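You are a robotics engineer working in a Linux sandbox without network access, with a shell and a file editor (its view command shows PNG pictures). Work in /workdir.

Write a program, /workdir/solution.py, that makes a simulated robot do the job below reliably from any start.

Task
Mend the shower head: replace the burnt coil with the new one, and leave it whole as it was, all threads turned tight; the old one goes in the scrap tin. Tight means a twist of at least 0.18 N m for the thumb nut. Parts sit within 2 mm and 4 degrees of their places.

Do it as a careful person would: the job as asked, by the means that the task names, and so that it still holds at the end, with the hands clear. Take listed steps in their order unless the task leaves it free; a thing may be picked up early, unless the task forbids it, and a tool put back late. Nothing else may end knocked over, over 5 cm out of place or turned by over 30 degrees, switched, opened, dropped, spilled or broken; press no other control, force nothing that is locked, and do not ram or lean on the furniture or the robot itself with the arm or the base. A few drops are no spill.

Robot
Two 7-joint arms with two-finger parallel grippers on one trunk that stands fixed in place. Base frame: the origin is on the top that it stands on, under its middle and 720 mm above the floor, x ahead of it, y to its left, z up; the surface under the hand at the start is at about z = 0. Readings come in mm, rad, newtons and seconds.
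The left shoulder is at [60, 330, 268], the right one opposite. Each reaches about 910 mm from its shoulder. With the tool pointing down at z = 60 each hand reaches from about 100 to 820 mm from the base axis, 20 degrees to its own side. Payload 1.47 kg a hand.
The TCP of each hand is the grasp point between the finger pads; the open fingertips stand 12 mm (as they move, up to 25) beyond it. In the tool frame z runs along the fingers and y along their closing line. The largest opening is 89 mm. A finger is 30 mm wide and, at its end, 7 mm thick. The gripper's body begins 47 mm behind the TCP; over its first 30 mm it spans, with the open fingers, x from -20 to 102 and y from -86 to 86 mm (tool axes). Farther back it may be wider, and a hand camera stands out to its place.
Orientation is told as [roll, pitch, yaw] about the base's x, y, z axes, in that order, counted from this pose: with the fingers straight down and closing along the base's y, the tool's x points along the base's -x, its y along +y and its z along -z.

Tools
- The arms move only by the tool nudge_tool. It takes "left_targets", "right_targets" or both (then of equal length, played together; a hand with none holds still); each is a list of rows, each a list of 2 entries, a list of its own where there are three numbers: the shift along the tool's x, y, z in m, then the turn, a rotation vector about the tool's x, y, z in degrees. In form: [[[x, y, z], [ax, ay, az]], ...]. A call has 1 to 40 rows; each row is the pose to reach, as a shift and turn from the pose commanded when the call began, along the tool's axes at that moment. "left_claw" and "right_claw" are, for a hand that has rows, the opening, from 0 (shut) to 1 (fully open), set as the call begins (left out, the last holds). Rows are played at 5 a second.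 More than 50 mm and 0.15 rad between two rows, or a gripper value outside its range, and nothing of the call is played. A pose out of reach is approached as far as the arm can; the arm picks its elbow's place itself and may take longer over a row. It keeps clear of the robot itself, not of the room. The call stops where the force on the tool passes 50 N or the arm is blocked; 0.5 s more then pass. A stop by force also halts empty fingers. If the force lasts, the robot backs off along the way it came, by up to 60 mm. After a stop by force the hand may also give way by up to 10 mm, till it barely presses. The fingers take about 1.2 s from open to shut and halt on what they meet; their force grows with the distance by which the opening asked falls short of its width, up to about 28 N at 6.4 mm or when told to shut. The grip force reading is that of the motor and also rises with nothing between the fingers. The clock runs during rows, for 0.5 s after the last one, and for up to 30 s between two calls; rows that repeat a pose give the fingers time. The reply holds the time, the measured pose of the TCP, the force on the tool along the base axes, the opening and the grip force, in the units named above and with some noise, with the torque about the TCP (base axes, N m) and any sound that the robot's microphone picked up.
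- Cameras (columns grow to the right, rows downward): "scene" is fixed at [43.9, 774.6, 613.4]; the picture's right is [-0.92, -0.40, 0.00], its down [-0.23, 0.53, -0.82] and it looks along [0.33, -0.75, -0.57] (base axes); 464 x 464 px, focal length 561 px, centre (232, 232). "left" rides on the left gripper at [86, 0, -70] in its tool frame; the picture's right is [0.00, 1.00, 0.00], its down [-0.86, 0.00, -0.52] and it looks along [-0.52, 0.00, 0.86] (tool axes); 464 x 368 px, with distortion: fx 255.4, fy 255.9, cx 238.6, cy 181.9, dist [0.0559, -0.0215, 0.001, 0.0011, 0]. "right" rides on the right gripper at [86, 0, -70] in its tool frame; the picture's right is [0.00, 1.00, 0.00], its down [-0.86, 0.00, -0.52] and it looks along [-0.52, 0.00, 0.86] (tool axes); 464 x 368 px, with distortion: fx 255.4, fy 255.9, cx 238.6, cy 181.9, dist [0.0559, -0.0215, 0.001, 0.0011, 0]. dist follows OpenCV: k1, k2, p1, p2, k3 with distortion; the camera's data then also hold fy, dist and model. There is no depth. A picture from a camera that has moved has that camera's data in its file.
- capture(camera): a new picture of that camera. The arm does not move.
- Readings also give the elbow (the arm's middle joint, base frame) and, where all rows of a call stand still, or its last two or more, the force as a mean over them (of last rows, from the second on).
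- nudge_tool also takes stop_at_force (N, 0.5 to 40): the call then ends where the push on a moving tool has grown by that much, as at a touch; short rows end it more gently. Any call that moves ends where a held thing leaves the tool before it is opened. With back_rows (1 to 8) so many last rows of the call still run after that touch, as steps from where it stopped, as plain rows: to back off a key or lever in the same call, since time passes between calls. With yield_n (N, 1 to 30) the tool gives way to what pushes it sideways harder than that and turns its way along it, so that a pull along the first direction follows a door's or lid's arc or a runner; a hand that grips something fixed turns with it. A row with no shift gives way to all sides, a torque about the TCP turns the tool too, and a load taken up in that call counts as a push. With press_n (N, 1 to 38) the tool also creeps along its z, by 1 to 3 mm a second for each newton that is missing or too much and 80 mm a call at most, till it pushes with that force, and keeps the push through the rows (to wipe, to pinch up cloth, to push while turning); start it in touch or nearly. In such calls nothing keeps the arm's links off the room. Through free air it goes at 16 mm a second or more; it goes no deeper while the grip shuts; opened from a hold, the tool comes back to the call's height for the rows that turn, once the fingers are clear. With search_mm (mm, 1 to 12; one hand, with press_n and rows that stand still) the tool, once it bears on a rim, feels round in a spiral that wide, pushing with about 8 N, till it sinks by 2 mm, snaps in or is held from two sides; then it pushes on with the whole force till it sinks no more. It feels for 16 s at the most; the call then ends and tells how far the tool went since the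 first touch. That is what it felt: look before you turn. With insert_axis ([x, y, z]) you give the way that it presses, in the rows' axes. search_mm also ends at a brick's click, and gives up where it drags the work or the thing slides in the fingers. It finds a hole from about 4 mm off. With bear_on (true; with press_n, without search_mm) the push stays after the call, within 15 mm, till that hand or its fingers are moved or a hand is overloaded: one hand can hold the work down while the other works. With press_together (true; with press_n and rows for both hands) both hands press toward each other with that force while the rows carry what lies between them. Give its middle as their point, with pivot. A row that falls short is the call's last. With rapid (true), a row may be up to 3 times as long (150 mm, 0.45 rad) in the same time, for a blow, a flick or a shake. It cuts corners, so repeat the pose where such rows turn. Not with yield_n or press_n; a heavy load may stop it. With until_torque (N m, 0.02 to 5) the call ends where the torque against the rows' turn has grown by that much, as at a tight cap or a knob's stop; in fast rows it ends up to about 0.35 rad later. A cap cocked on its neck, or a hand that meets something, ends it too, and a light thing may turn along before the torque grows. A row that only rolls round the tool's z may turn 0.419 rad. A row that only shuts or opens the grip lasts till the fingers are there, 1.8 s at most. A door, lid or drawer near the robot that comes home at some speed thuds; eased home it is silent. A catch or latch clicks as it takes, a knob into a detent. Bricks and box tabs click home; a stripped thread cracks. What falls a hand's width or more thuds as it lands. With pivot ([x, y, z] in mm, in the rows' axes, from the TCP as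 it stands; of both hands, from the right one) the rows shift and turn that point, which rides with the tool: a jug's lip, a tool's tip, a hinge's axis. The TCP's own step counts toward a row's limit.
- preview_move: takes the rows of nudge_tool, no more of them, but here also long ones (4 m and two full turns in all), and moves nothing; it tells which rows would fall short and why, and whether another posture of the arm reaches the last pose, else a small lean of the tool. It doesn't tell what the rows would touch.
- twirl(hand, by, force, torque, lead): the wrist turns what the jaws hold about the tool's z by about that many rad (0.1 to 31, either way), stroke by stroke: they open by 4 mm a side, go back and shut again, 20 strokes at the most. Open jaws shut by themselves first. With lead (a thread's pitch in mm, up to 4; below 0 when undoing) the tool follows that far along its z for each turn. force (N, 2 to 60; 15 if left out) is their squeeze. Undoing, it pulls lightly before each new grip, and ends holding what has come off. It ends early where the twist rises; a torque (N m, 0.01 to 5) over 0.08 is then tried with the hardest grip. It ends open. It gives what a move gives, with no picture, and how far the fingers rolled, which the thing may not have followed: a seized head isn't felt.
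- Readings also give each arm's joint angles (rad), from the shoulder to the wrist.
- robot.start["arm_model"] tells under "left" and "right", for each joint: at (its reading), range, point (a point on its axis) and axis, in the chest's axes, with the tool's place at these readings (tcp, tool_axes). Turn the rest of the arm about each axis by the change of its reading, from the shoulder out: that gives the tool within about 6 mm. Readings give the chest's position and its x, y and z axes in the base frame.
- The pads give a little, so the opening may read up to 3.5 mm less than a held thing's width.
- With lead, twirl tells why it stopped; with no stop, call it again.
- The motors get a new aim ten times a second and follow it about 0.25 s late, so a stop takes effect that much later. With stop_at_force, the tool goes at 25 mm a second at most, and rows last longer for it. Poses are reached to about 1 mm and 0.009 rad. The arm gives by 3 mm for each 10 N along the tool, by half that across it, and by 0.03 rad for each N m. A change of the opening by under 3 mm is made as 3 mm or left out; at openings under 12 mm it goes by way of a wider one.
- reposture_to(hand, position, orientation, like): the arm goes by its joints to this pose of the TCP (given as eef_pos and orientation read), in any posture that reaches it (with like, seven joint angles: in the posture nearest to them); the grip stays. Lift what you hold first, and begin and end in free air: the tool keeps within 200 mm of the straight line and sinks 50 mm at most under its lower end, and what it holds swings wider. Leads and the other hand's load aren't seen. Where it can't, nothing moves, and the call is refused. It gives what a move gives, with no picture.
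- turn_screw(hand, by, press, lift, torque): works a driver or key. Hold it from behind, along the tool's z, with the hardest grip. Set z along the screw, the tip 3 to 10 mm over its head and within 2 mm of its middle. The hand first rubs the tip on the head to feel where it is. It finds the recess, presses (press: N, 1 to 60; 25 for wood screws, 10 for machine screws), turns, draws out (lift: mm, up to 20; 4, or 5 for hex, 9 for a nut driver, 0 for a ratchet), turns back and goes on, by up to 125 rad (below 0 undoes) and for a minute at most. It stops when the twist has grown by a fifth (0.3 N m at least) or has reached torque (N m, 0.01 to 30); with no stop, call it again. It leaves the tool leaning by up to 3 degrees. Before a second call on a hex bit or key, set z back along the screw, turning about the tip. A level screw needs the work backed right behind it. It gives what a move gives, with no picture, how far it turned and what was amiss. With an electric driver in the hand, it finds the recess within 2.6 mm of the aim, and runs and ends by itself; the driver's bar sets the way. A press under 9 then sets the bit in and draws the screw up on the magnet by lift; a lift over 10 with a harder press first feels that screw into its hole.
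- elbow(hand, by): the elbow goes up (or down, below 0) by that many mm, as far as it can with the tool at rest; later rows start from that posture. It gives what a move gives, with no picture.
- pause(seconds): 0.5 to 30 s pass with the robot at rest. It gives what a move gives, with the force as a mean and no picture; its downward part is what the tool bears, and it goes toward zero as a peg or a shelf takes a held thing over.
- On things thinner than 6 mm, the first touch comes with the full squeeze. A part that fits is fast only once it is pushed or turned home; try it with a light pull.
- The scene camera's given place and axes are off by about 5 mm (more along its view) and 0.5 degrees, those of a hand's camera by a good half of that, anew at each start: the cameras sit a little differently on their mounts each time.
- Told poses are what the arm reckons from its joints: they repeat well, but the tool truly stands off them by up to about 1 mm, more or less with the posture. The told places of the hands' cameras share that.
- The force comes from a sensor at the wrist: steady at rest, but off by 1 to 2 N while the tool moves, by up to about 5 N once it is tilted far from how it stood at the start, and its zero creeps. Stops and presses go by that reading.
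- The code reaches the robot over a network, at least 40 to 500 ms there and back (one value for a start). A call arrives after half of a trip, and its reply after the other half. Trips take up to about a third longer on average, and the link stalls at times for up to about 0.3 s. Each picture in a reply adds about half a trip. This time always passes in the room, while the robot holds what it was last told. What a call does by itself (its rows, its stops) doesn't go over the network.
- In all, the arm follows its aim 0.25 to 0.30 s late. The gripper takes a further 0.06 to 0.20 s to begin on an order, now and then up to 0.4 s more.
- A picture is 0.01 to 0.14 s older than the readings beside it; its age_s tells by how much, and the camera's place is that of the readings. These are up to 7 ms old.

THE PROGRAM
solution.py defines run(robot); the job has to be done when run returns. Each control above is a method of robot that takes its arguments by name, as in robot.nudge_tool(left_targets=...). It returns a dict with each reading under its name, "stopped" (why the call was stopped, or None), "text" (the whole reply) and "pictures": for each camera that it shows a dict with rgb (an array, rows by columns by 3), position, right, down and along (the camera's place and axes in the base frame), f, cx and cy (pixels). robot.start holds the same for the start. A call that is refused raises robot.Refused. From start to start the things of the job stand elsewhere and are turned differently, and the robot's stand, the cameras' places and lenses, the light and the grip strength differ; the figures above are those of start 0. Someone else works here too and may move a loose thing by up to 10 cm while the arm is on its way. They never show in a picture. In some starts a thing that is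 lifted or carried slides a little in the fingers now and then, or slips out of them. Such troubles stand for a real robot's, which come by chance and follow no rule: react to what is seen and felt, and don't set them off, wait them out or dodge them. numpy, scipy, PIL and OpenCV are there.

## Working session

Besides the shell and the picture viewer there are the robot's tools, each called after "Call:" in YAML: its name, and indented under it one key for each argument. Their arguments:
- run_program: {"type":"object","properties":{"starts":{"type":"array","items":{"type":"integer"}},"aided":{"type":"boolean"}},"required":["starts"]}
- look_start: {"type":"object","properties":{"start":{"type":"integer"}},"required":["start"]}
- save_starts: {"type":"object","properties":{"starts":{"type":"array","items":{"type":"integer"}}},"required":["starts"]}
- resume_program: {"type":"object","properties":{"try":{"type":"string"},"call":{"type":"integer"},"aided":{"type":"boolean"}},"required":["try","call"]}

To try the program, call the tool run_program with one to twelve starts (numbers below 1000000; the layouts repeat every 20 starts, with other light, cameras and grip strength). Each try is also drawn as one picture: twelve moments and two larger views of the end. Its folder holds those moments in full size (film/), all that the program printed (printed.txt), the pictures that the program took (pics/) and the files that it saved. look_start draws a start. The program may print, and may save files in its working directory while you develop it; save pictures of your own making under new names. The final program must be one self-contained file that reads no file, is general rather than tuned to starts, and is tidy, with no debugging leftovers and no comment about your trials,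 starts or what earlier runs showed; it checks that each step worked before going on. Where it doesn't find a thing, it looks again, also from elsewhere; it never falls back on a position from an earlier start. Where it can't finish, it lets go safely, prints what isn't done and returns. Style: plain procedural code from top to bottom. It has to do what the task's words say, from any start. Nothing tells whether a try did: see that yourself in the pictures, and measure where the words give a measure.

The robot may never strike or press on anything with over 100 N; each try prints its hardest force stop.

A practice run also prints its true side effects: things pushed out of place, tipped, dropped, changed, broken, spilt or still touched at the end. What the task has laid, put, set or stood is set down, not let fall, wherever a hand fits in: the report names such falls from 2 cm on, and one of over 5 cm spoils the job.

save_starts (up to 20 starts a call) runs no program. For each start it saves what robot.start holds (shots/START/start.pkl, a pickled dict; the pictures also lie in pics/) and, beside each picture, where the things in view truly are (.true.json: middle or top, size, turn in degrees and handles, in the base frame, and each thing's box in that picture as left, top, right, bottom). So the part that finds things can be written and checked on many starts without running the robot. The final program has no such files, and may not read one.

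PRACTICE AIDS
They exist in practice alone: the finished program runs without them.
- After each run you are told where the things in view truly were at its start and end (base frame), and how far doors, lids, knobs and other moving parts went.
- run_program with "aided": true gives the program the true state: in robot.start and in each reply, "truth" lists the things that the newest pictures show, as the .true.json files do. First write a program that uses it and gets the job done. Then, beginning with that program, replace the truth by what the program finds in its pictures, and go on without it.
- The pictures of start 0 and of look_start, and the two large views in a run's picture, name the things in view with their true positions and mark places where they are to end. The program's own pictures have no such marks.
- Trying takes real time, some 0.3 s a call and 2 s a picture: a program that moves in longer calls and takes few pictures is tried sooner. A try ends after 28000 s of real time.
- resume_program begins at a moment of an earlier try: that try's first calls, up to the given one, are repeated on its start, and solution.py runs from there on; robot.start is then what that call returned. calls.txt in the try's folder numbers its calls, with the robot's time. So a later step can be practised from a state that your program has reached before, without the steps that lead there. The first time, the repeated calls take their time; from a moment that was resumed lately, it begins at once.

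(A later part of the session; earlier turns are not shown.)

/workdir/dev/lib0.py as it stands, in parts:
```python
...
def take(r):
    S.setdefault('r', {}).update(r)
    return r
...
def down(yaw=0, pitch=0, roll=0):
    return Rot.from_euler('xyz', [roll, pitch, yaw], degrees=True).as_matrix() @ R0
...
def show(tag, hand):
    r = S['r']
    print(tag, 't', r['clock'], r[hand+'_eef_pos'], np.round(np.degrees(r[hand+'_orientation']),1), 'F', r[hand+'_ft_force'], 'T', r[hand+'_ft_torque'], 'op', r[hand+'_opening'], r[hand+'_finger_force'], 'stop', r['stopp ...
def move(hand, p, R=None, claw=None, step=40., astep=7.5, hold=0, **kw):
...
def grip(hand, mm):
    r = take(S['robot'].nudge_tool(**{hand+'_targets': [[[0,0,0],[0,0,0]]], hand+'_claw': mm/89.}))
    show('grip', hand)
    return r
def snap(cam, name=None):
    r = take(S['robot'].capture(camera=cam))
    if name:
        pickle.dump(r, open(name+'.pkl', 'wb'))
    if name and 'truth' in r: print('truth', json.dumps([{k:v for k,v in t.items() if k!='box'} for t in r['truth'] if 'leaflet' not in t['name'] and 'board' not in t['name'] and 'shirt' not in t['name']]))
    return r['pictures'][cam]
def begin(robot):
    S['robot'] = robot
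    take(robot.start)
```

Call:
run_program:
  starts: [0]
  aided: true

```text
start 0: the program ran to its end; ended at 42 s after 24 calls; force stops 0; side effects: none; picture: runs/003_start0/film.png
truly, at the start (base frame, mm): spray plate middle [225.0, -110.0, 103.0], turned -90.0 degrees; new coil middle [195.0, 52.0, 27.0], turned -32.0 degrees; thumb nut middle [225.0, -110.0, 137.0], turned -90.0 degrees; scrap tin top [230.0, 295.0, 13.0], turned -90.0 degrees; shower head leaflet middle [563.0, 109.0, 133.0], turned -89.0 degrees; shower repair board middle [285.0, 60.0, 5.0], turned -90.0 degrees; shower head body middle [249.0, -140.0, 74.0], turned -90.0 degrees; scrap tin middle [230.0, 295.0, 23.0], turned -90.0 degrees
truly, at the end (base frame, mm): spray plate middle [225.0, -110.0, 103.0], turned -90.0 degrees; new coil middle [195.0, 52.0, 27.0], turned -32.0 degrees; thumb nut middle [225.0, -110.0, 137.0], turned -90.0 degrees; shower head body middle [249.0, -140.0, 74.0], turned -90.0 degrees; shower repair board middle [285.0, 60.0, 5.0], turned -90.0 degrees; scrap tin middle [230.0, 295.0, 23.0], turned -90.0 degrees; shower head leaflet middle [563.0, 109.0, 133.0], turned -89.0 degrees; yellow t-shirt middle [285.0, -482.0, 38.0], its own corners (two of the hem, then the upper outer ends) [[287.0, -555.0, 1.0], [277.0, -494.0, 1.0], [371.0, -427.0, 1.0], [205.0, -536.0, 1.0]], the middle of its top edge [287.0, -402.0, 12.0], 18% lying open
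56, -0.162, 1.663, -2.496]
right_elbow: [-5.1, -437.0, 538.0]
right joints allow a turn about the tool's z of: [6.283, -1.92]
chest position: [-0.1, -0.1, 268.1]
chest axes: [[1.0, -0.0001, 0.0], [0.0001, 1.0, 0.0], [0.0, 0.0, 1.0]]
move t 4.0 [450.1, 200.4, 260.0] [ -0.1 -25.1  -0.1] F [-0.2, 0.1, -0.2] T [0.0, -0.04, -0.02] op 88.8 0.1 stop None [] q [0.822, -0.539, -0.403, 2.543, -0.562, 0.764, -2.368]
move t 7.0 [450.7, 59.4, 259.9] [  0.1 -24.9   0.1] F [0.0, -0.2, -0.6] T [0.04, -0.02, 0.01] op 88.8 0.1 stop None [] q [0.937, -0.225, -0.222, 2.299, -0.476, 0.784, -2.133]
move t 10.2 [399.7, 200.1, 170.2] [  0.1 -24.9   0.1] F [0.0, -0.3, -0.3] T [0.04, -0.01, 0.02] op 88.8 0.2 stop None [] q [0.754, -0.55, -0.375, 2.819, -0.735, 0.545, -2.166]
move t 13.1 [399.3, 59.8, 169.9] [ -0.3 -25.   -0.1] F [-0.1, -0.6, 0.0] T [0.09, -0.02, 0.04] op 88.8 0.1 stop None [] q [0.904, -0.213, -0.152, 2.55, -0.634, 0.56, -1.89]
move t 15.7 [329.7, 200.3, 250.2] [ 0.  -0.1  0.1] F [-0.1, 0.9, -0.3] T [-0.08, -0.03, 0.0] op 88.8 0.0 stop None [] q [0.916, -0.667, -0.38, 2.517, -0.244, 1.264, -2.452]
move t 18.9 [195.3, 51.7, 200.1] [ -0.2   0.3 -60. ] F [0.6, 0.4, 0.6] T [-0.05, 0.1, -0.01] op 88.8 0.0 stop None [] q [1.405, -0.545, -0.265, 2.606, -0.15, 1.075, -2.939]
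move t 21.7 [195.7, 52.7, 69.9] [  0.1   0.  -60. ] F [0.2, 0.6, 0.3] T [-0.08, 0.03, -0.01] op 88.8 0.2 stop None [] q [1.414, -0.239, -0.325, 2.806, -0.143, 0.565, -2.969]
move t 25.2 [194.7, 51.3, 69.2] [   0.3    0.  -110.1] F [0.2, 0.3, 0.2] T [-0.03, 0.03, -0.01] op 88.8 0.0 stop None [] q [2.466, -1.159, -1.403, 2.695, -1.246, 1.271, -3.058]
move t 28.3 [194.8, 52.5, 251.0] [  0.   -0.2 -59.8] F [-0.5, 0.0, 0.2] T [-0.02, -0.05, 0.0] op 88.8 0.0 stop None [] q [2.318, -1.019, -0.85, 2.44, -0.696, 1.532, -2.375]
move t 30.9 [331.8, 249.2, 350.6] [-0.1  0.1 -0.1] F [0.3, 0.5, 0.3] T [-0.07, 0.05, -0.01] op 88.8 0.0 stop None [] q [1.728, -1.154, -0.691, 2.189, -0.665, 1.916, -1.998]
move t 33.3 [224.4, -111.0, 299.7] [ 0.  -0.1 30. ] F [0.1, 0.0, 0.1] T [0.01, 0.03, 0.01] op 88.8 0.1 stop None [] q [1.114, -0.724, -0.133, 2.443, -0.089, 1.417, -2.639]
move t 36.3 [225.5, -109.6, 175.2] [ 0.  -0.1 30. ] F [-0.1, 0.1, 0.2] T [0.02, 0.0, 0.0] op 88.8 0.2 stop None [] q [1.103, -0.651, -0.169, 2.759, -0.12, 1.028, -2.635]
move t 40.8 [223.1, -108.8, 176.4] [  0.4   0.4 118.7] F [0.1, 0.1, -0.1] T [0.01, 0.02, 0.01] op 88.8 0.0 stop None [] q [2.724, -2.016, -0.871, 2.581, -1.196, 2.316, -3.063]
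taken
```

```bash
cd /workdir; ls runs/003_start0 runs/003_start0/pics; cat runs/003_start0/calls.txt; cat > dev/mont.py <<'E'
import sys,cv2,numpy as np,glob
def mont(files,out,cols=2,scale=2.0,crop=None):
    ims=[]
    for f in files:
        im=cv2.imread(f)
        if crop: im=im[crop[1]:crop[3],crop[0]:crop[2]]
        im=cv2.resize(im,None,fx=scale,fy=scale,interpolation=cv2.INTER_CUBIC)
        cv2.putText(im,'/'.join(f.split('/')[-3::2]),(4,16),0,0.5,(0,255,255),1)
        ims.append(im)
    h=max(i.shape[0] for i in ims); w=max(i.shape[1] for i in ims)
    ims=[cv2.copyMakeBorder(i,0,h-i.shape[0],0,w-i.shape[1],0) for i in ims]
    while len(ims)%cols: ims.append(np.zeros_like(ims[0]))
    cv2.imwrite(out,np.vstack([np.hstack(ims[i:i+cols]) for i in range(0,len(ims),cols)]))
if __name__=='__main__':
    out,cols,scale=sys.argv[1],int(sys.argv[2]),float(sys.argv[3])
    a=sys.argv[4:]; crop=None
    if a[0].startswith('c='): crop=[int(v) for v in a[0][2:].split(',')]; a=a[1:]
    mont(a,out,cols,scale,crop)
E
F=($(ls runs/003_start0/pics/*.png | grep -v 000_)); python3 dev/mont.py pics/m1.png 2 2 ${F[@]:0:4};  python3 dev/mont.py pics/m2.png 2 2 ${F[@]:4:6}
```

```text
runs/003_start0:
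calls.txt
film
film.png
pics
printed.txt
solution.py

runs/003_start0/pics:
000_left.json
000_left.png
000_right.json
000_right.png
000_scene.json
000_scene.png
003_left.json
003_left.png
006_left.json
006_left.png
008_left.json
008_left.png
011_left.json
011_left.png
015_left.json
015_left.png
017_left.json
017_left.png
020_left.json
020_left.png
025_right.json
025_right.png
028_right.json
028_right.png
030_right.json
030_right.png
1 1.5 s nudge_tool
2 4.0 s nudge_tool
3 4.6 s capture
4 7.0 s nudge_tool
5 7.6 s capture
6 10.2 s nudge_tool
7 10.7 s capture
8 13.1 s nudge_tool
9 13.6 s capture
10 15.7 s nudge_tool
11 18.9 s nudge_tool
12 19.3 s capture
13 21.7 s nudge_tool
14 22.2 s capture
15 25.2 s nudge_tool
16 25.6 s capture
17 28.3 s nudge_tool
18 30.9 s nudge_tool
19 33.3 s nudge_tool
20 33.8 s capture
21 36.3 s nudge_tool
22 36.8 s capture
23 40.8 s nudge_tool
24 41.2 s capture
```

View /workdir/pics/m1.png

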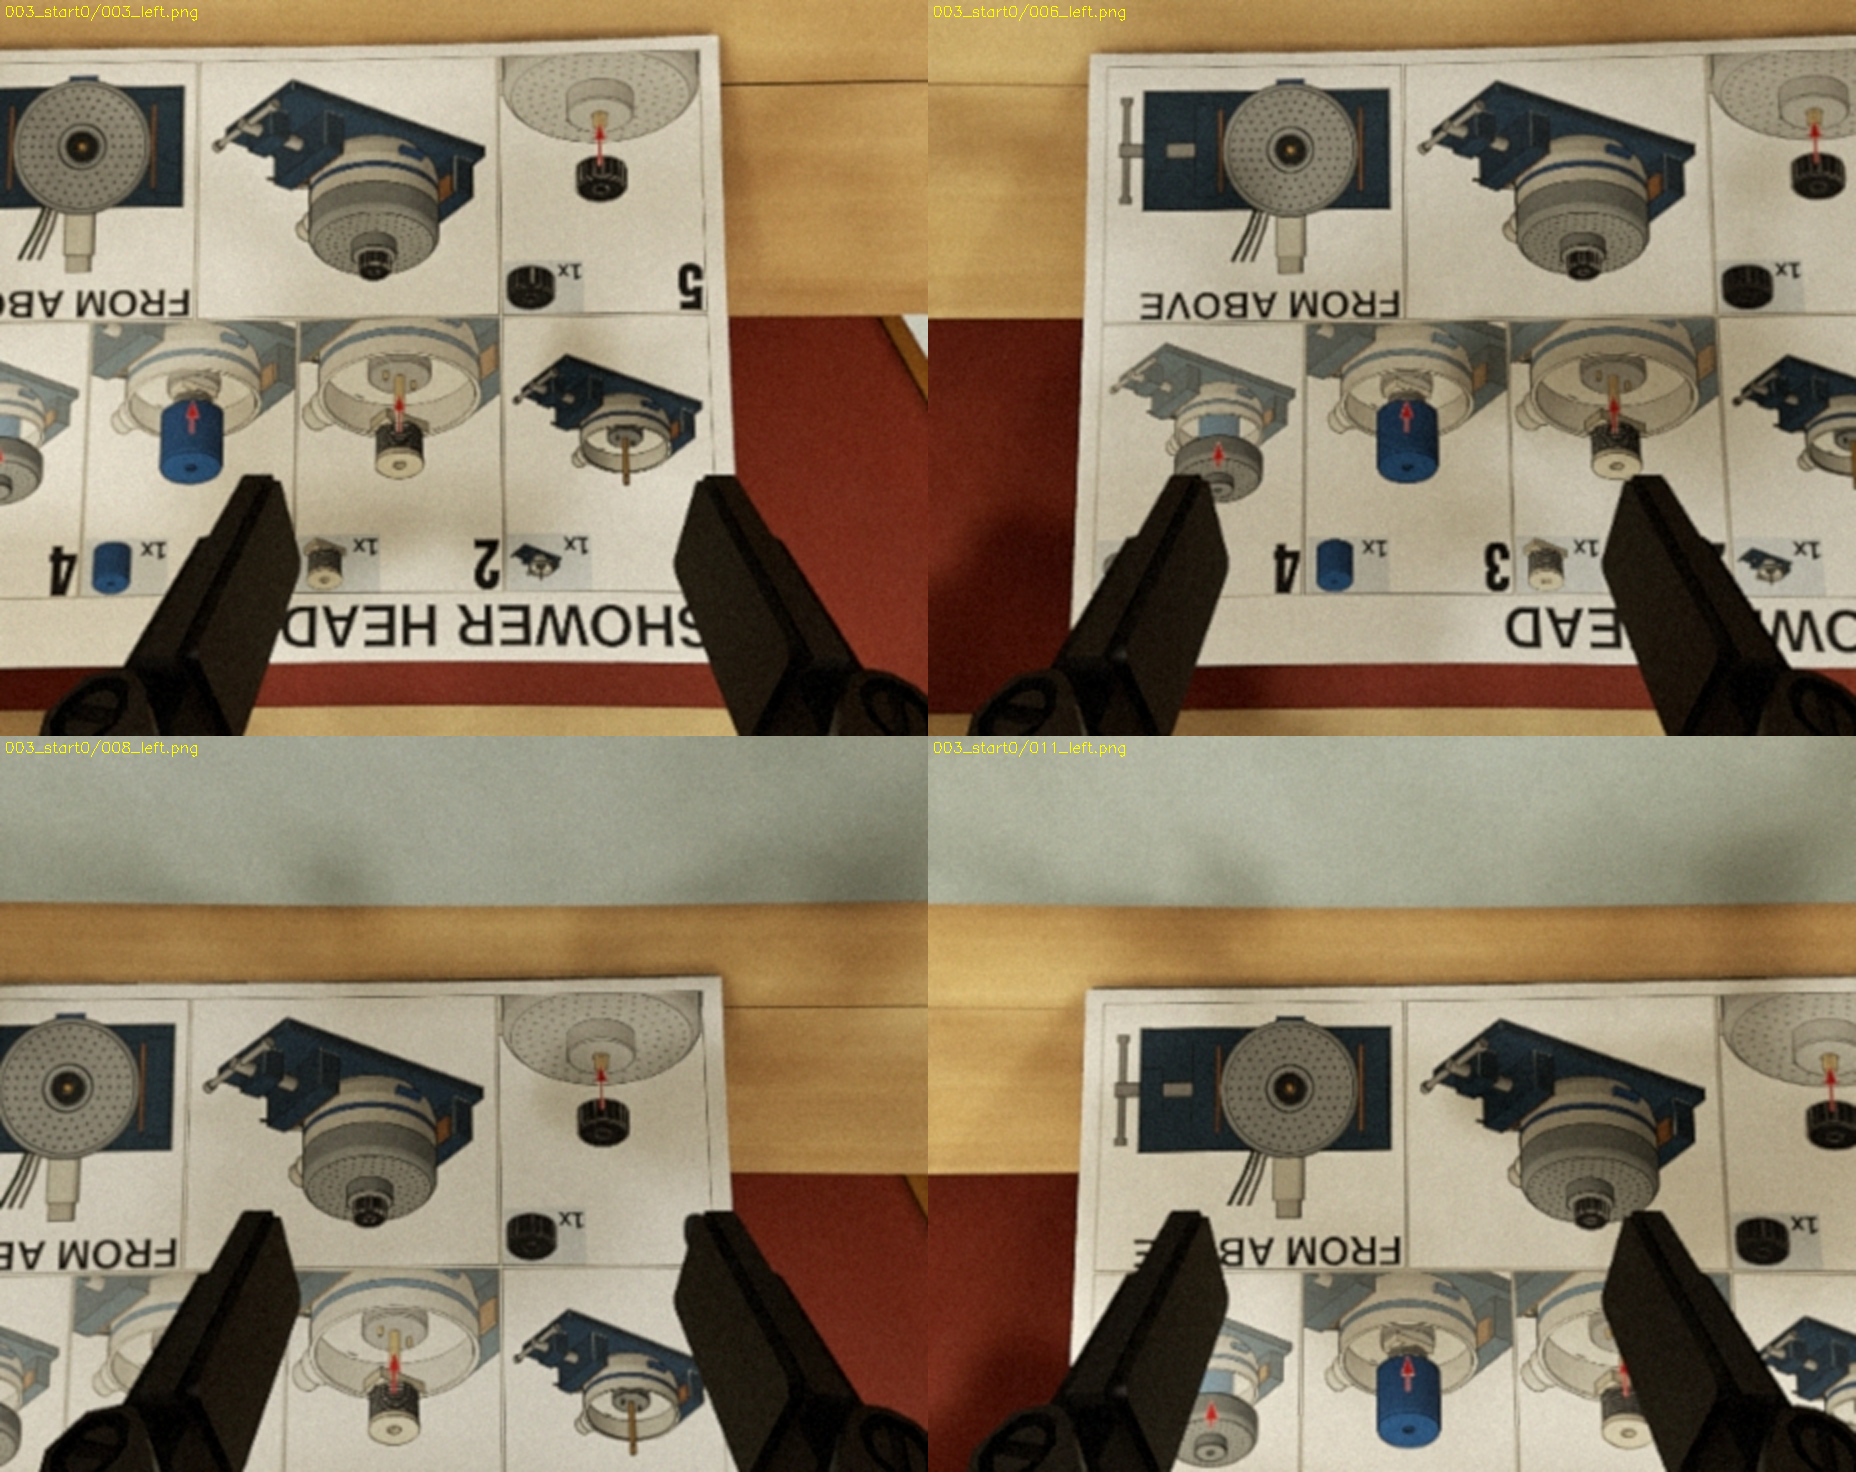

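View /workdir/pics/m2.png

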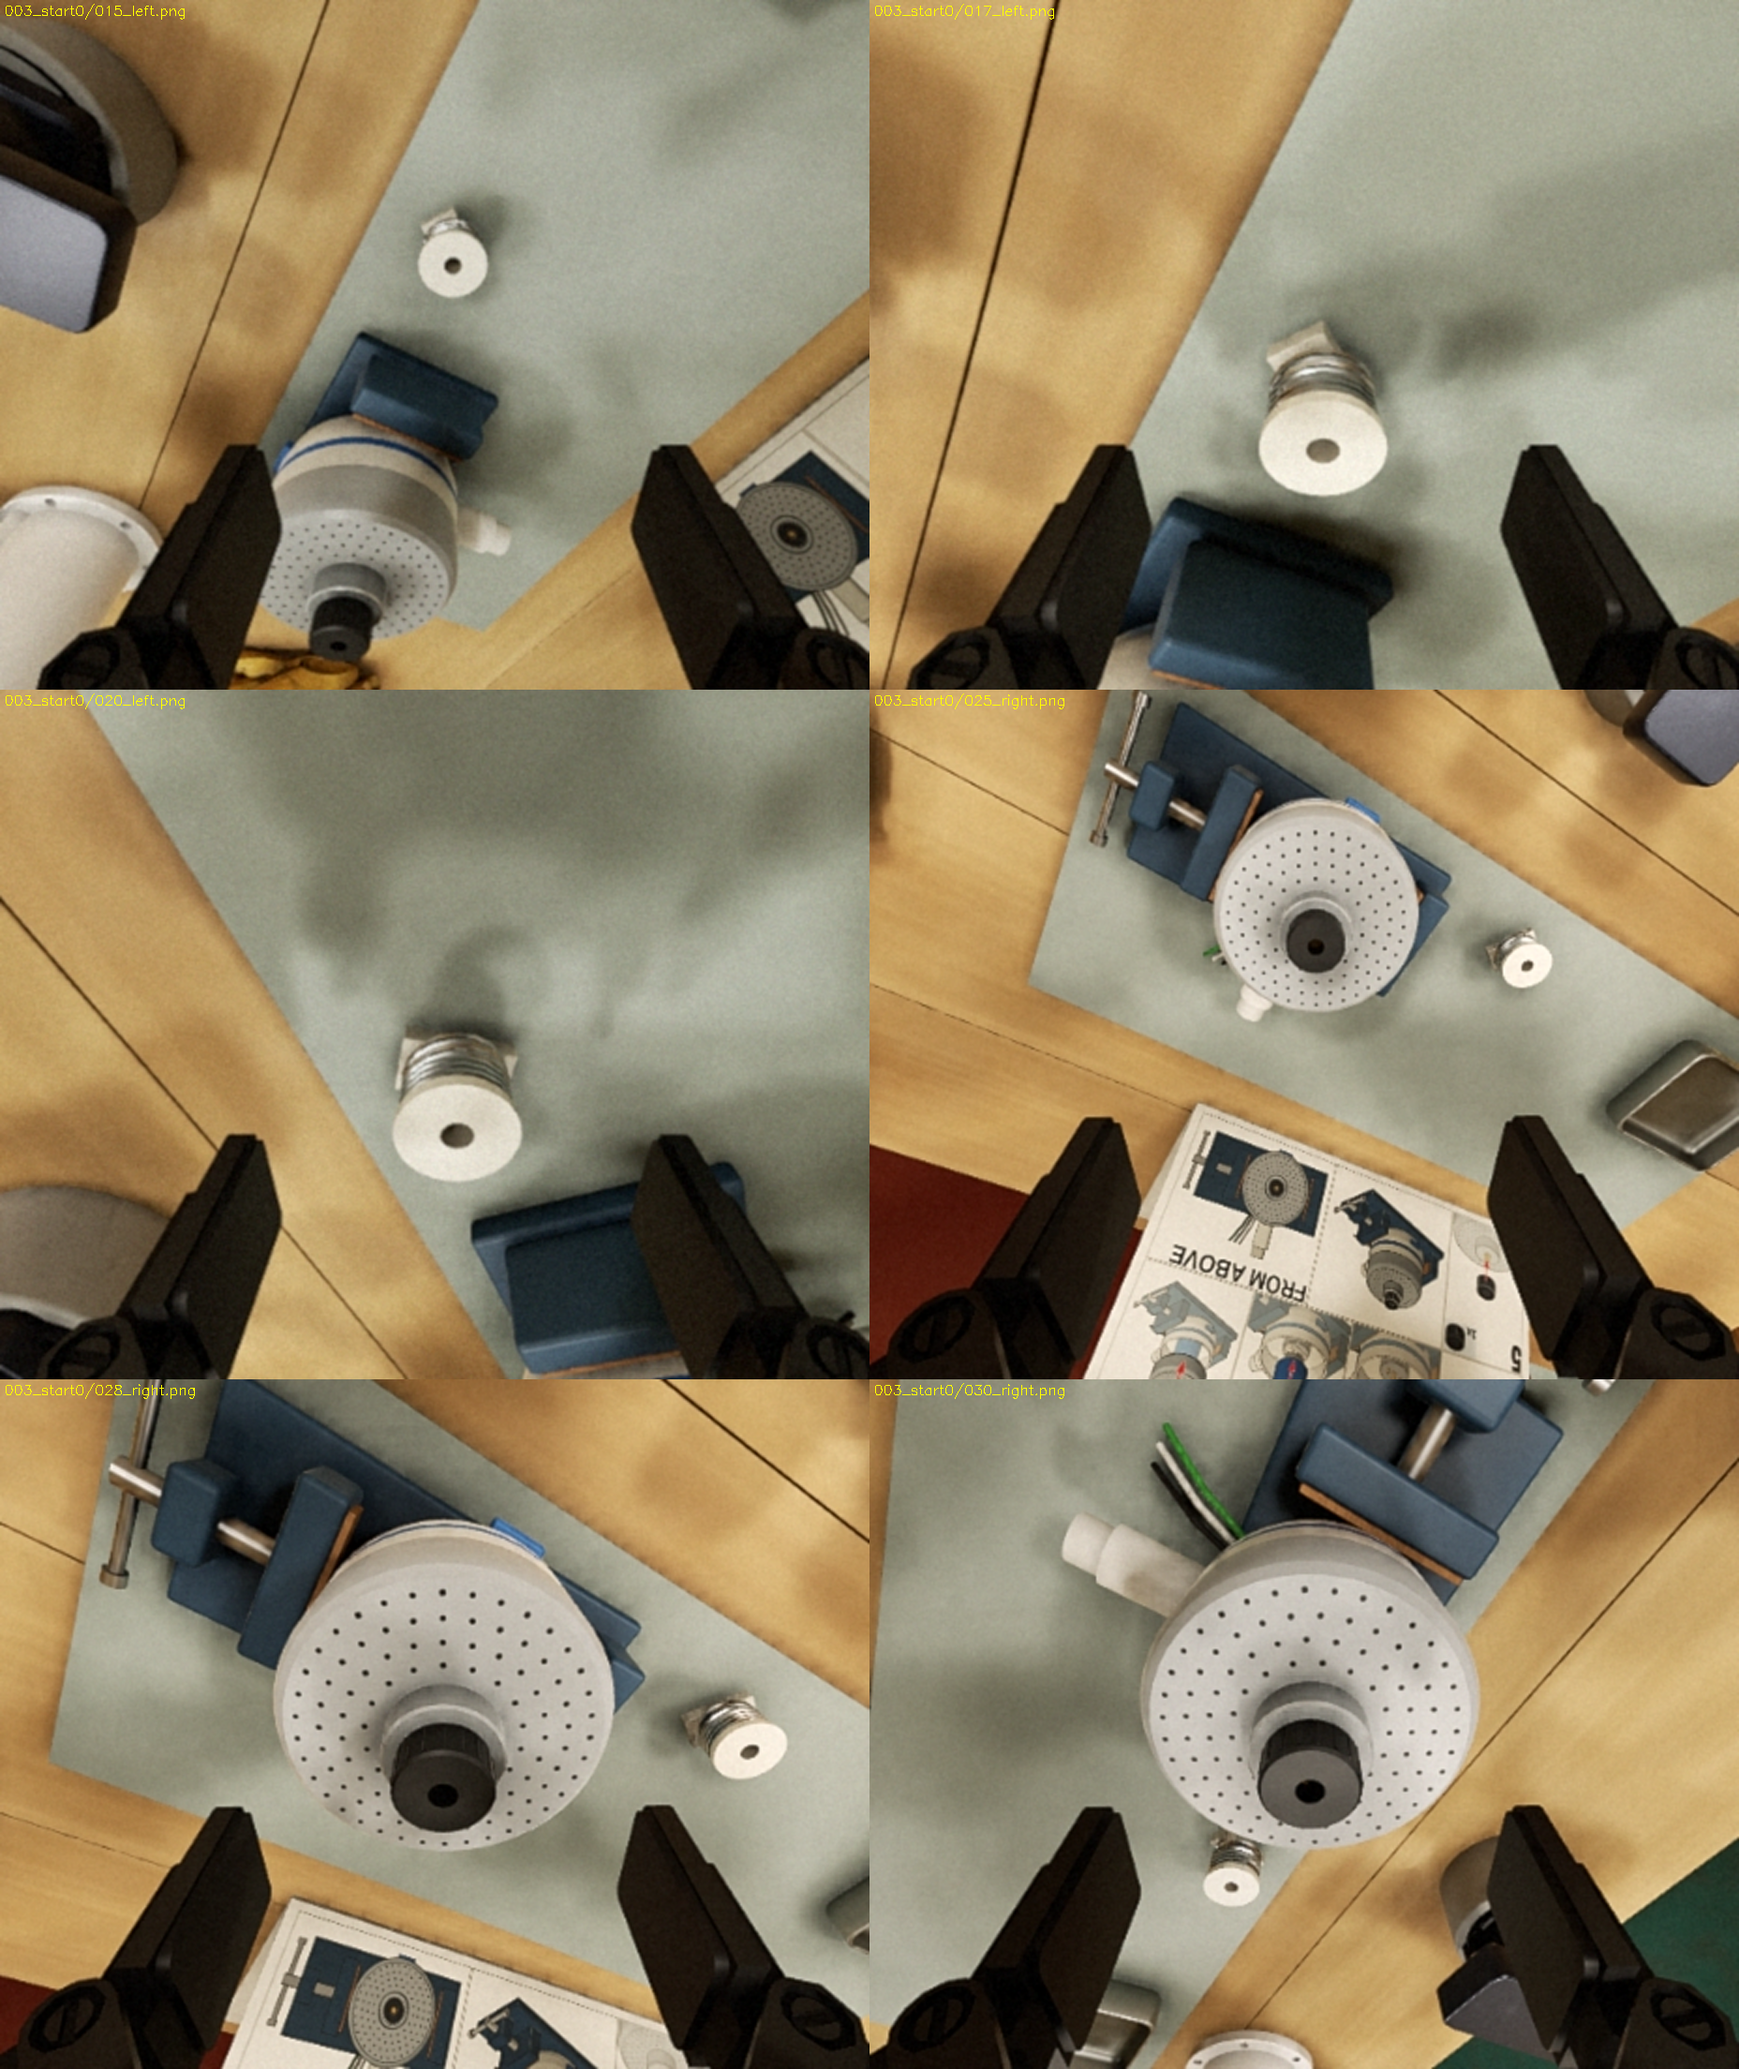

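```bash
cd /workdir; cat > dev/e2.py <<'E'
def run(robot):
    begin(robot)
    move('left', [330,300,350], down(0))
    move('right', [330,0,60], down(0), hold=2)
    for op in (89,70,50,40,30,15,0):
        grip('right',op)
        move('right', [330,0,42], down(0), hold=2)
        move('right', [330,0,15], down(0), step=2, stop_at_force=3)
        take(robot.pause(seconds=0.5)); show('rest','right')
        move('right', [330,0,45], down(0))
    move('right', [330,0,220], down(0), claw=50/89)
    move('right', [225,-110,200], down(0), hold=2)
    move('right', [225,-110,156], down(0), hold=2)
    snap('right')
    r=take(robot.twirl(hand='right', by=-25, force=25, lead=-1.0))
    print(r['text'])
    snap('right','a')
E
cat dev/lib0.py dev/e2.py > solution.py; python3 - <<'E'
import cv2
im=cv2.imread('/workdir/runs/003_start0/pics/003_left.png')
a=cv2.rotate(im[150:305,40:360],cv2.ROTATE_180)
cv2.imwrite('/workdir/pics/m1.png',cv2.resize(a,None,fx=5,fy=5,interpolation=cv2.INTER_CUBIC))
E
```

```text
(no output)
```

Call:
run_program:
  starts: [0]
  aided: true

```text
start 0: the program ran to its end; ended at 145 s after 43 calls; force stops 0; side effects: none; picture: runs/004_start0/film.png
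truly, at the start (base frame, mm): spray plate middle [225.0, -110.0, 103.0], turned -90.0 degrees; new coil middle [195.0, 52.0, 27.0], turned -32.0 degrees; thumb nut middle [225.0, -110.0, 137.0], turned -90.0 degrees; scrap tin top [230.0, 295.0, 13.0], turned -90.0 degrees; shower head leaflet middle [563.0, 109.0, 133.0], turned -89.0 degrees; shower repair board middle [285.0, 60.0, 5.0], turned -90.0 degrees; shower head body middle [249.0, -140.0, 74.0], turned -90.0 degrees; scrap tin middle [230.0, 295.0, 23.0], turned -90.0 degrees
truly, at the end (base frame, mm): spray plate middle [225.0, -110.0, 103.0], turned -90.0 degrees; new coil middle [195.0, 52.0, 27.0], turned -32.0 degrees; thumb nut middle [225.0, -110.0, 140.0], turned -8.0 degrees; scrap tin top [230.0, 295.0, 13.0], turned -90.0 degrees; shower head body middle [249.0, -140.0, 74.0], turned -90.0 degrees; shower repair board middle [285.0, 60.0, 5.0], turned -90.0 degrees; scrap tin middle [230.0, 295.0, 23.0], turned -90.0 degrees; yellow t-shirt middle [285.0, -482.0, 38.0], its own corners (two of the hem, then the upper outer ends) [[287.0, -555.0, 1.0], [277.0, -494.0, 1.0], [371.0, -427.0, 1.0], [205.0, -536.0, 1.0]], the middle of its top edge [287.0, -402.0, 12.0], 18% lying open; shower head leaflet middle [563.0, 109.0, 133.0], turned -89.0 degrees
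 [1.005, 0.227, -0.117, 2.409, 0.054, 0.51, -2.297]
rest t 63.5 [330.6, 0.1, 33.2] [0. 0. 0.] F [-0.3, -0.1, 0.5] T [0.03, -0.03, 0.01] op 0.0 22.8 stop None [] q [1.005, 0.227, -0.117, 2.409, 0.054, 0.51, -2.297]
move t 64.6 [330.1, -0.3, 45.0] [ 0.   0.  -0.1] F [-0.1, 0.1, -0.2] T [0.01, 0.0, 0.01] op 0.0 22.4 stop None [] q [1.005, 0.194, -0.119, 2.409, 0.044, 0.543, -2.288]
move t 66.8 [329.3, 0.1, 220.6] [0.1 0.1 0. ] F [-0.3, 0.0, -0.4] T [0.03, -0.04, 0.01] op 49.9 0.0 stop None [] q [0.983, -0.134, -0.094, 2.21, -0.012, 1.066, -2.244]
move t 68.9 [225.2, -109.8, 199.4] [-0.3 -0.3  0. ] F [0.3, 0.2, 0.2] T [-0.01, 0.04, 0.01] op 49.9 0.0 stop None [] q [1.011, -0.674, -0.072, 2.705, -0.058, 1.11, -2.161]
move t 70.8 [224.7, -110.4, 156.1] [ 0.2 -0.1  0. ] F [-0.1, 0.1, 0.2] T [0.0, 0.0, 0.0] op 49.9 0.2 stop None [] q [1.011, -0.621, -0.086, 2.805, -0.059, 0.951, -2.166]
clock: 144.3
left_eef_pos: [330.1, 299.8, 349.7]
left_orientation: [0.0, 0.0, 0.001]
left_ft_force: [0.2, 0.2, 0.3]
left_mean force: [0.2, 0.31, 0.31]
left_ft_torque: [-0.03, 0.02, -0.01]
left_opening: 88.8
left_finger_force: 0.0
left_joint angles: [0.85, -0.817, -0.449, 2.274, -0.321, 1.628, -2.628]
left_elbow: [-42.9, 481.1, 502.9]
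right_eef_pos: [224.6, -110.8, 158.8]
right_orientation: [-0.003, 0.005, 1.412]
right_ft_force: [-0.1, -0.2, 0.4]
right_mean force: [0.04, -0.17, 0.37]
right_ft_torque: [0.05, -0.02, 0.01]
right_opening: 44.9
right_finger_force: 0.1
right_joint angles: [1.799, -0.885, -0.822, 2.751, -0.665, 1.182, -3.061]
right_elbow: [144.1, -519.9, 480.8]
chest position: [-0.1, -0.1, 268.1]
chest axes: [[1.0, 0.0, 0.0], [0.0, 1.0, 0.0], [0.0, 0.0, 1.0]]
fingers rolled: -13.98
strokes: 6
truth [{"name": "spray plate", "centre": [225.0, -110.0, 103.0], "size": [116.0, 116.0, 51.0], "yaw": -90.0, "tilt": 0, "foot_top_z": [78.0, 129.0]}, {"name": "new coil", "centre": [195.0, 52.0, 27.0], "size": [36.0, 33.0, 36.0], "yaw": -32.0, "tilt": 0, "foot_top_z": [9.0, 45.0]}, {"name": "thumb nut", "centre": [225.0, -110.0, 140.0], "size": [30.0, 30.0, 16.0], "yaw": -8.0, "tilt": 0, "foot_top_z": [132.0, 148.0]}, {"name": "scrap tin", "top": [230.0, 295.0, 13.0], "size": [108.0, 88.0], "yaw": -90.0}, {"name": "shower head body", "centre": [249.0, -140.0, 74.0], "size": [230.0, 164.0, 129.0], "yaw": -90.0, "tilt": 0, "foot_top_z": [9.0, 138.0]}, {"name": "scrap tin", "centre": [230.0, 295.0, 23.0], "size": [120.0, 100.0, 28.0], "yaw": -90.0, "tilt": 0, "foot_top_z": [9.0, 37.0]}]
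```

View /workdir/pics/m1.png

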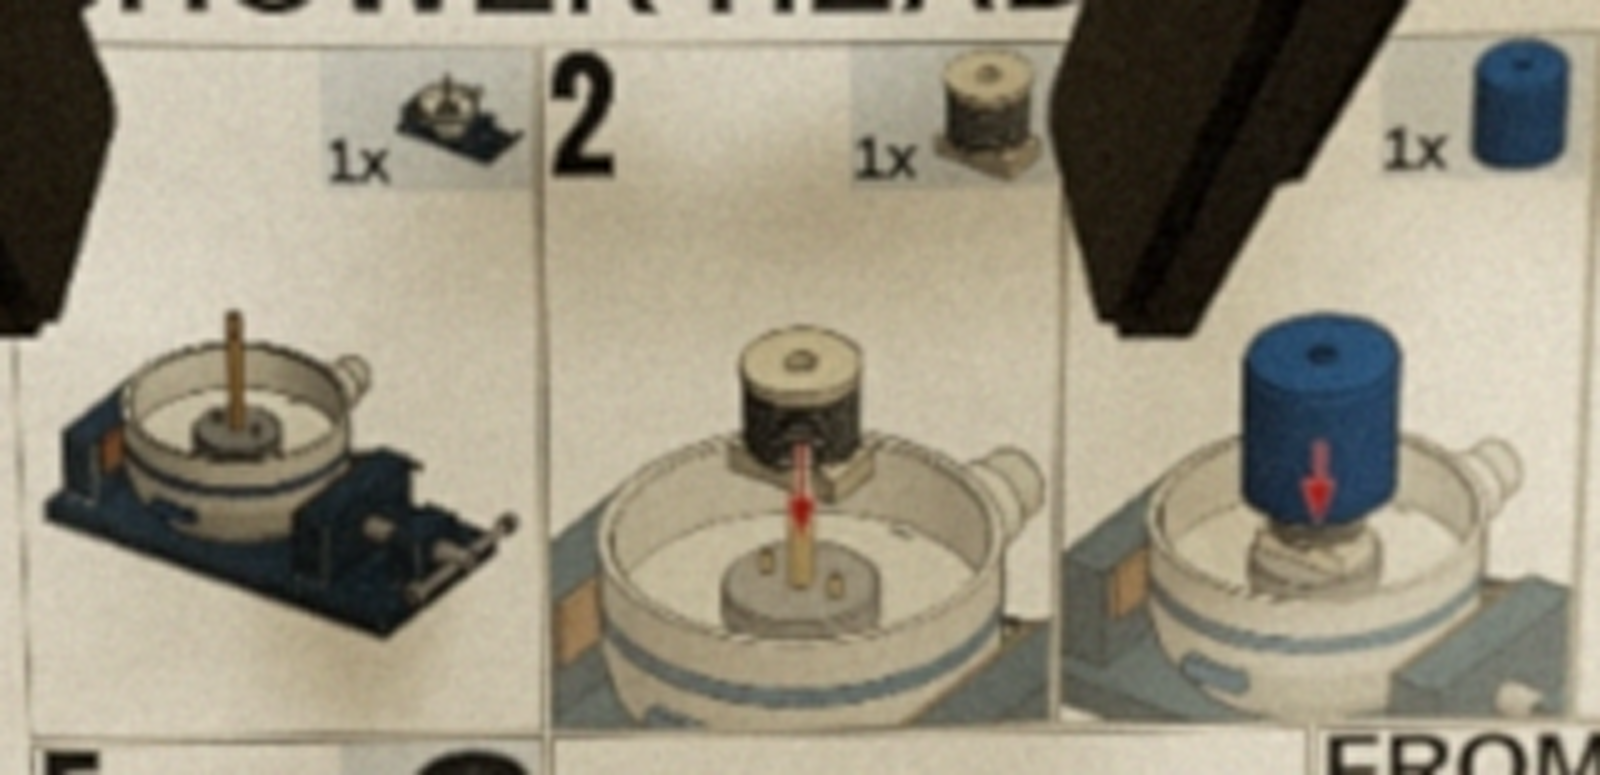

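```bash
cd /workdir; grep -E "^(rest|grip)|stop [^N]" runs/004_start0/printed.txt | cut -c1-260; F=($(ls runs/004_start0/pics/*.png | grep -v 000_)); python3 dev/mont.py pics/m1.png 2 2 ${F[@]:0:4}
```

```text
grip t 6.4 [330.7, -0.2, 60.0] [0. 0. 0.] F [-0.1, 0.0, -0.1] T [0.02, -0.01, 0.0] op 88.8 0.1 stop None [] q [1.016, 0.155, -0.129, 2.402, 0.037, 0.588, -2.285]
move t 11.5 [329.8, 0.4, 21.2] [0. 0. 0.] F [-0.1, 0.0, 0.4] T [0.01, -0.01, 0.0] op 88.8 0.0 stop stopped in row 13 (right hand): the force on the tool changed by as much as was asked; the commanded pose now lies on the row's line, as far along as the tool go
rest t 13.0 [329.8, 0.4, 21.2] [0. 0. 0.] F [-0.1, -0.1, 0.1] T [0.03, -0.01, 0.0] op 88.8 0.1 stop None [] q [1.049, 0.262, -0.154, 2.409, 0.087, 0.475, -2.32]
grip t 16.1 [329.9, -0.4, 44.6] [0. 0. 0.] F [-0.4, 0.0, -0.1] T [0.01, -0.06, 0.0] op 70.0 0.0 stop None [] q [1.049, 0.195, -0.161, 2.409, 0.061, 0.543, -2.3]
move t 20.7 [330.3, 0.8, 27.5] [0. 0. 0.] F [0.1, 0.2, 0.4] T [0.01, 0.0, 0.01] op 70.0 0.0 stop stopped in row 9 (right hand): the force on the tool changed by as much as was asked; the commanded pose now lies on the row's line, as far along as the tool got [
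rest t 22.2 [330.3, 0.7, 27.5] [0. 0. 0.] F [-0.2, 0.2, 0.4] T [-0.01, 0.0, 0.0] op 70.0 0.5 stop None [] q [1.038, 0.244, -0.147, 2.407, 0.075, 0.494, -2.311]
grip t 25.0 [329.9, -0.9, 44.8] [0. 0. 0.] F [-0.4, -0.2, -0.2] T [0.05, -0.05, 0.01] op 49.9 0.1 stop None [] q [1.038, 0.194, -0.15, 2.409, 0.056, 0.543, -2.299]
move t 29.1 [329.8, 0.6, 31.8] [0. 0. 0.] F [0.0, 0.0, 0.3] T [0.04, 0.03, 0.01] op 49.9 0.0 stop stopped in row 7 (right hand): the force on the tool changed by as much as was asked; the commanded pose now lies on the row's line, as far along as the tool got 
rest t 30.5 [329.8, 0.5, 31.8] [0. 0. 0.] F [0.1, -0.1, 0.3] T [0.05, 0.04, 0.01] op 49.9 0.0 stop None [] q [1.031, 0.232, -0.14, 2.409, 0.066, 0.504, -2.304]
grip t 33.3 [330.1, -0.5, 44.9] [0. 0. 0.] F [-0.3, 0.0, -0.2] T [0.03, -0.03, 0.0] op 40.0 0.0 stop None [] q [1.031, 0.195, -0.143, 2.409, 0.054, 0.543, -2.297]
move t 37.5 [330.2, 0.0, 33.2] [0. 0. 0.] F [-0.2, -0.1, 0.6] T [0.0, 0.0, 0.0] op 40.0 0.1 stop stopped in row 7 (right hand): the force on the tool changed by as much as was asked; the commanded pose now lies on the row's line, as far along as the tool got [
rest t 39.0 [330.3, 0.0, 33.2] [0. 0. 0.] F [-0.3, -0.1, 0.3] T [0.03, -0.01, 0.01] op 40.0 0.0 stop None [] q [1.025, 0.229, -0.134, 2.409, 0.063, 0.508, -2.302]
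grip t 41.9 [329.6, -0.3, 44.9] [0. 0. 0.] F [-0.1, 0.1, 0.1] T [0.0, 0.0, 0.0] op 30.0 0.1 stop None [] q [1.025, 0.194, -0.136, 2.409, 0.051, 0.543, -2.292]
move t 45.6 [330.2, 0.2, 33.8] [0. 0. 0.] F [-0.1, 0.0, 0.2] T [0.01, 0.0, 0.01] op 30.0 0.0 stop stopped in row 6 (right hand): the force on the tool changed by as much as was asked; the commanded pose now lies on the row's line, as far along as the tool got 
rest t 47.0 [330.2, 0.2, 33.8] [0. 0. 0.] F [0.1, 0.0, 0.0] T [0.0, 0.02, 0.0] op 30.0 0.1 stop None [] q [1.019, 0.227, -0.129, 2.409, 0.059, 0.511, -2.3]
grip t 49.8 [329.9, 0.1, 44.6] [0. 0. 0.] F [0.0, 0.1, 0.1] T [0.0, 0.02, 0.01] op 14.8 0.0 stop None [] q [1.019, 0.195, -0.129, 2.407, 0.049, 0.541, -2.292]
move t 53.5 [329.9, 0.1, 34.0] [-0.1  0.   0. ] F [0.1, 0.0, 0.6] T [-0.01, 0.05, 0.0] op 14.8 0.2 stop stopped in row 6 (right hand): the force on the tool changed by as much as was asked; the commanded pose now lies on the row's line, as far along as the too
rest t 55.2 [329.9, 0.2, 34.0] [0. 0. 0.] F [0.2, 0.1, 0.3] T [0.01, 0.04, 0.0] op 14.8 0.1 stop None [] q [1.012, 0.225, -0.122, 2.409, 0.056, 0.511, -2.297]
grip t 58.0 [329.4, -0.2, 45.1] [0. 0. 0.] F [0.0, 0.1, 0.0] T [0.02, 0.01, 0.01] op 0.0 23.1 stop None [] q [1.012, 0.194, -0.124, 2.409, 0.047, 0.543, -2.29]
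move t 62.0 [330.5, -0.1, 33.2] [-0.1  0.1  0. ] F [-0.3, 0.0, 0.3] T [0.03, -0.03, 0.01] op 0.0 22.7 stop stopped in row 6 (right hand): the force on the tool changed by as much as was asked; the commanded pose now lies on the row's line, as far along as the 
rest t 63.5 [330.6, 0.1, 33.2] [0. 0. 0.] F [-0.3, -0.1, 0.5] T [0.03, -0.03, 0.01] op 0.0 22.8 stop None [] q [1.005, 0.227, -0.117, 2.409, 0.054, 0.51, -2.297]
```

View /workdir/pics/m1.png

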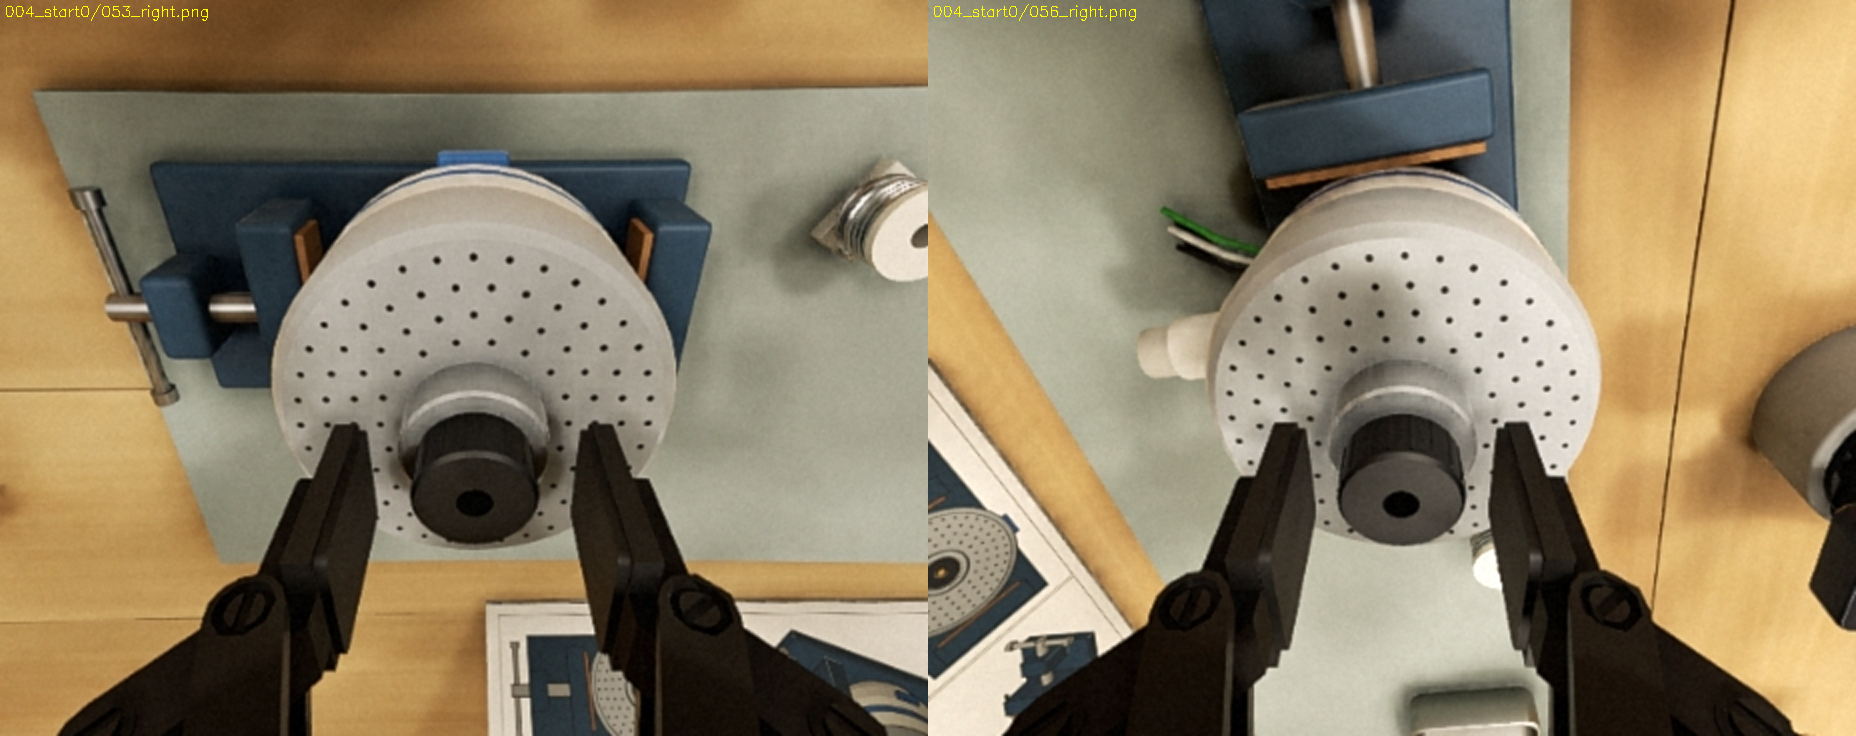

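```bash
cd /workdir; cat > dev/e3.py <<'E'
def brief(r):
    print([l for l in r['text'].split('\n') if not l.startswith(('left_','right_','chest'))], r['stopped'])
    show('   ','right')
def run(robot):
    begin(robot)
    take(robot.pause(seconds=0.5))
    for i in range(4):
        r=take(robot.twirl(hand='right', by=-25, force=25, lead=-1.25))
        brief(r); print({k:v for k,v in r.items() if not k.startswith(('left_','right_','chest','text','truth'))})
        snap('right','a')
        if r['right_opening']<33: break
E
cat dev/lib0.py dev/e3.py > solution.py
```

```text
(no output)
```

Call:
resume_program:
  try: "runs/004_start0"
  call: 43
  aided: true

```text
start 0: the program ran to its end; ended at 274 s after 5 calls; force stops 0; side effects: shower nut is still touched; picture: runs/005_start0/film.png
truly, at the start (base frame, mm): spray plate middle [225.0, -110.0, 103.0], turned -90.0 degrees; new coil middle [195.0, 52.0, 27.0], turned -32.0 degrees; thumb nut middle [225.0, -110.0, 137.0], turned -90.0 degrees; scrap tin top [230.0, 295.0, 13.0], turned -90.0 degrees; shower head leaflet middle [563.0, 109.0, 133.0], turned -89.0 degrees; shower repair board middle [285.0, 60.0, 5.0], turned -90.0 degrees; shower head body middle [249.0, -140.0, 74.0], turned -90.0 degrees; scrap tin middle [230.0, 295.0, 23.0], turned -90.0 degrees
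truly, at the end (base frame, mm): spray plate middle [225.0, -110.0, 103.0], turned -90.0 degrees; new coil middle [195.0, 52.0, 27.0], turned -32.0 degrees; thumb nut middle [225.0, -110.0, 149.0], turned -8.0 degrees; scrap tin top [230.0, 295.0, 13.0], turned -90.0 degrees; shower head body middle [249.0, -140.0, 74.0], turned -90.0 degrees; shower repair board middle [285.0, 60.0, 5.0], turned -90.0 degrees; scrap tin middle [230.0, 295.0, 23.0], turned -90.0 degrees; shower head leaflet middle [563.0, 109.0, 133.0], turned -89.0 degrees; yellow t-shirt middle [285.0, -482.0, 38.0], its own corners (two of the hem, then the upper outer ends) [[287.0, -555.0, 1.0], [277.0, -494.0, 1.0], [371.0, -427.0, 1.0], [205.0, -536.0, 1.0]], the middle of its top edge [287.0, -402.0, 12.0], 18% lying open
['clock: 210.2', 'fingers rolled: -12.566', 'strokes: 5'] None
    t 210.2 [224.8, -110.0, 161.6] [-0.1 -0.3 80.9] F [0.2, -0.2, 0.2] T [0.04, 0.02, 0.02] op 44.9 0.0 stop None [] q [1.799, -0.901, -0.82, 2.749, -0.667, 1.185, -3.06]
{'stopped': None, 'clock': 210.2, 'fingers rolled': -12.566, 'strokes': 5, 'pictures': {}}
truth [{"name": "spray plate", "centre": [225.0, -110.0, 103.0], "size": [116.0, 116.0, 51.0], "yaw": -90.0, "tilt": 0, "foot_top_z": [78.0, 129.0]}, {"name": "new coil", "centre": [195.0, 52.0, 27.0], "size": [36.0, 33.0, 36.0], "yaw": -32.0, "tilt": 0, "foot_top_z": [9.0, 45.0]}, {"name": "thumb nut", "centre": [225.0, -110.0, 142.0], "size": [30.0, 30.0, 16.0], "yaw": -8.0, "tilt": 0, "foot_top_z": [134.0, 150.0]}, {"name": "scrap tin", "top": [230.0, 295.0, 13.0], "size": [108.0, 88.0], "yaw": -90.0}, {"name": "shower head body", "centre": [249.0, -140.0, 74.0], "size": [230.0, 164.0, 129.0], "yaw": -90.0, "tilt": 0, "foot_top_z": [9.0, 138.0]}, {"name":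 "scrap tin", "centre": [230.0, 295.0, 23.0], "size": [120.0, 100.0, 28.0], "yaw": -90.0, "tilt": 0, "foot_top_z": [9.0, 37.0]}]
['clock: 273.4', 'fingers rolled: -12.566', 'strokes: 5', 'stopped: it has come off its thread and is still held'] it has come off its thread and is still held
    t 273.4 [225.3, -110.0, 168.5] [ 0.4 -0.4 81.2] F [0.1, -0.1, 0.2] T [0.04, 0.0, 0.01] op 30.0 28.2 stop it has come off its thread and is still held [] q [1.894, -0.99, -0.878, 2.723, -0.73, 1.276, -3.0]
{'stopped': 'it has come off its thread and is still held', 'clock': 273.4, 'fingers rolled': -12.566, 'strokes': 5, 'pictures': {}}
truth [{"name": "spray plate", "centre": [225.0, -110.0, 103.0], "size": [116.0, 116.0, 51.0], "yaw": -90.0, "tilt": 0, "foot_top_z": [78.0, 129.0]}, {"name": "new coil", "centre": [195.0, 52.0, 27.0], "size": [36.0, 33.0, 36.0], "yaw": -32.0, "tilt": 0, "foot_top_z": [9.0, 45.0]}, {"name": "thumb nut", "centre": [225.0, -110.0, 149.0], "size": [30.0, 30.0, 16.0], "yaw": -8.0, "tilt": 0, "foot_top_z": [141.0, 157.0]}, {"name": "scrap tin", "top": [230.0, 295.0, 13.0], "size": [108.0, 88.0], "yaw": -90.0}, {"name": "shower head body", "centre": [249.0, -140.0, 74.0], "size": [230.0, 164.0, 129.0], "yaw": -90.0, "tilt": 0, "foot_top_z": [9.0, 138.0]}, {"name": "scrap tin", "centre": [230.0, 295.0, 23.0], "size": [120.0, 100.0, 28.0], "yaw": -90.0, "tilt": 0, "foot_top_z": [9.0, 37.0]}]
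```

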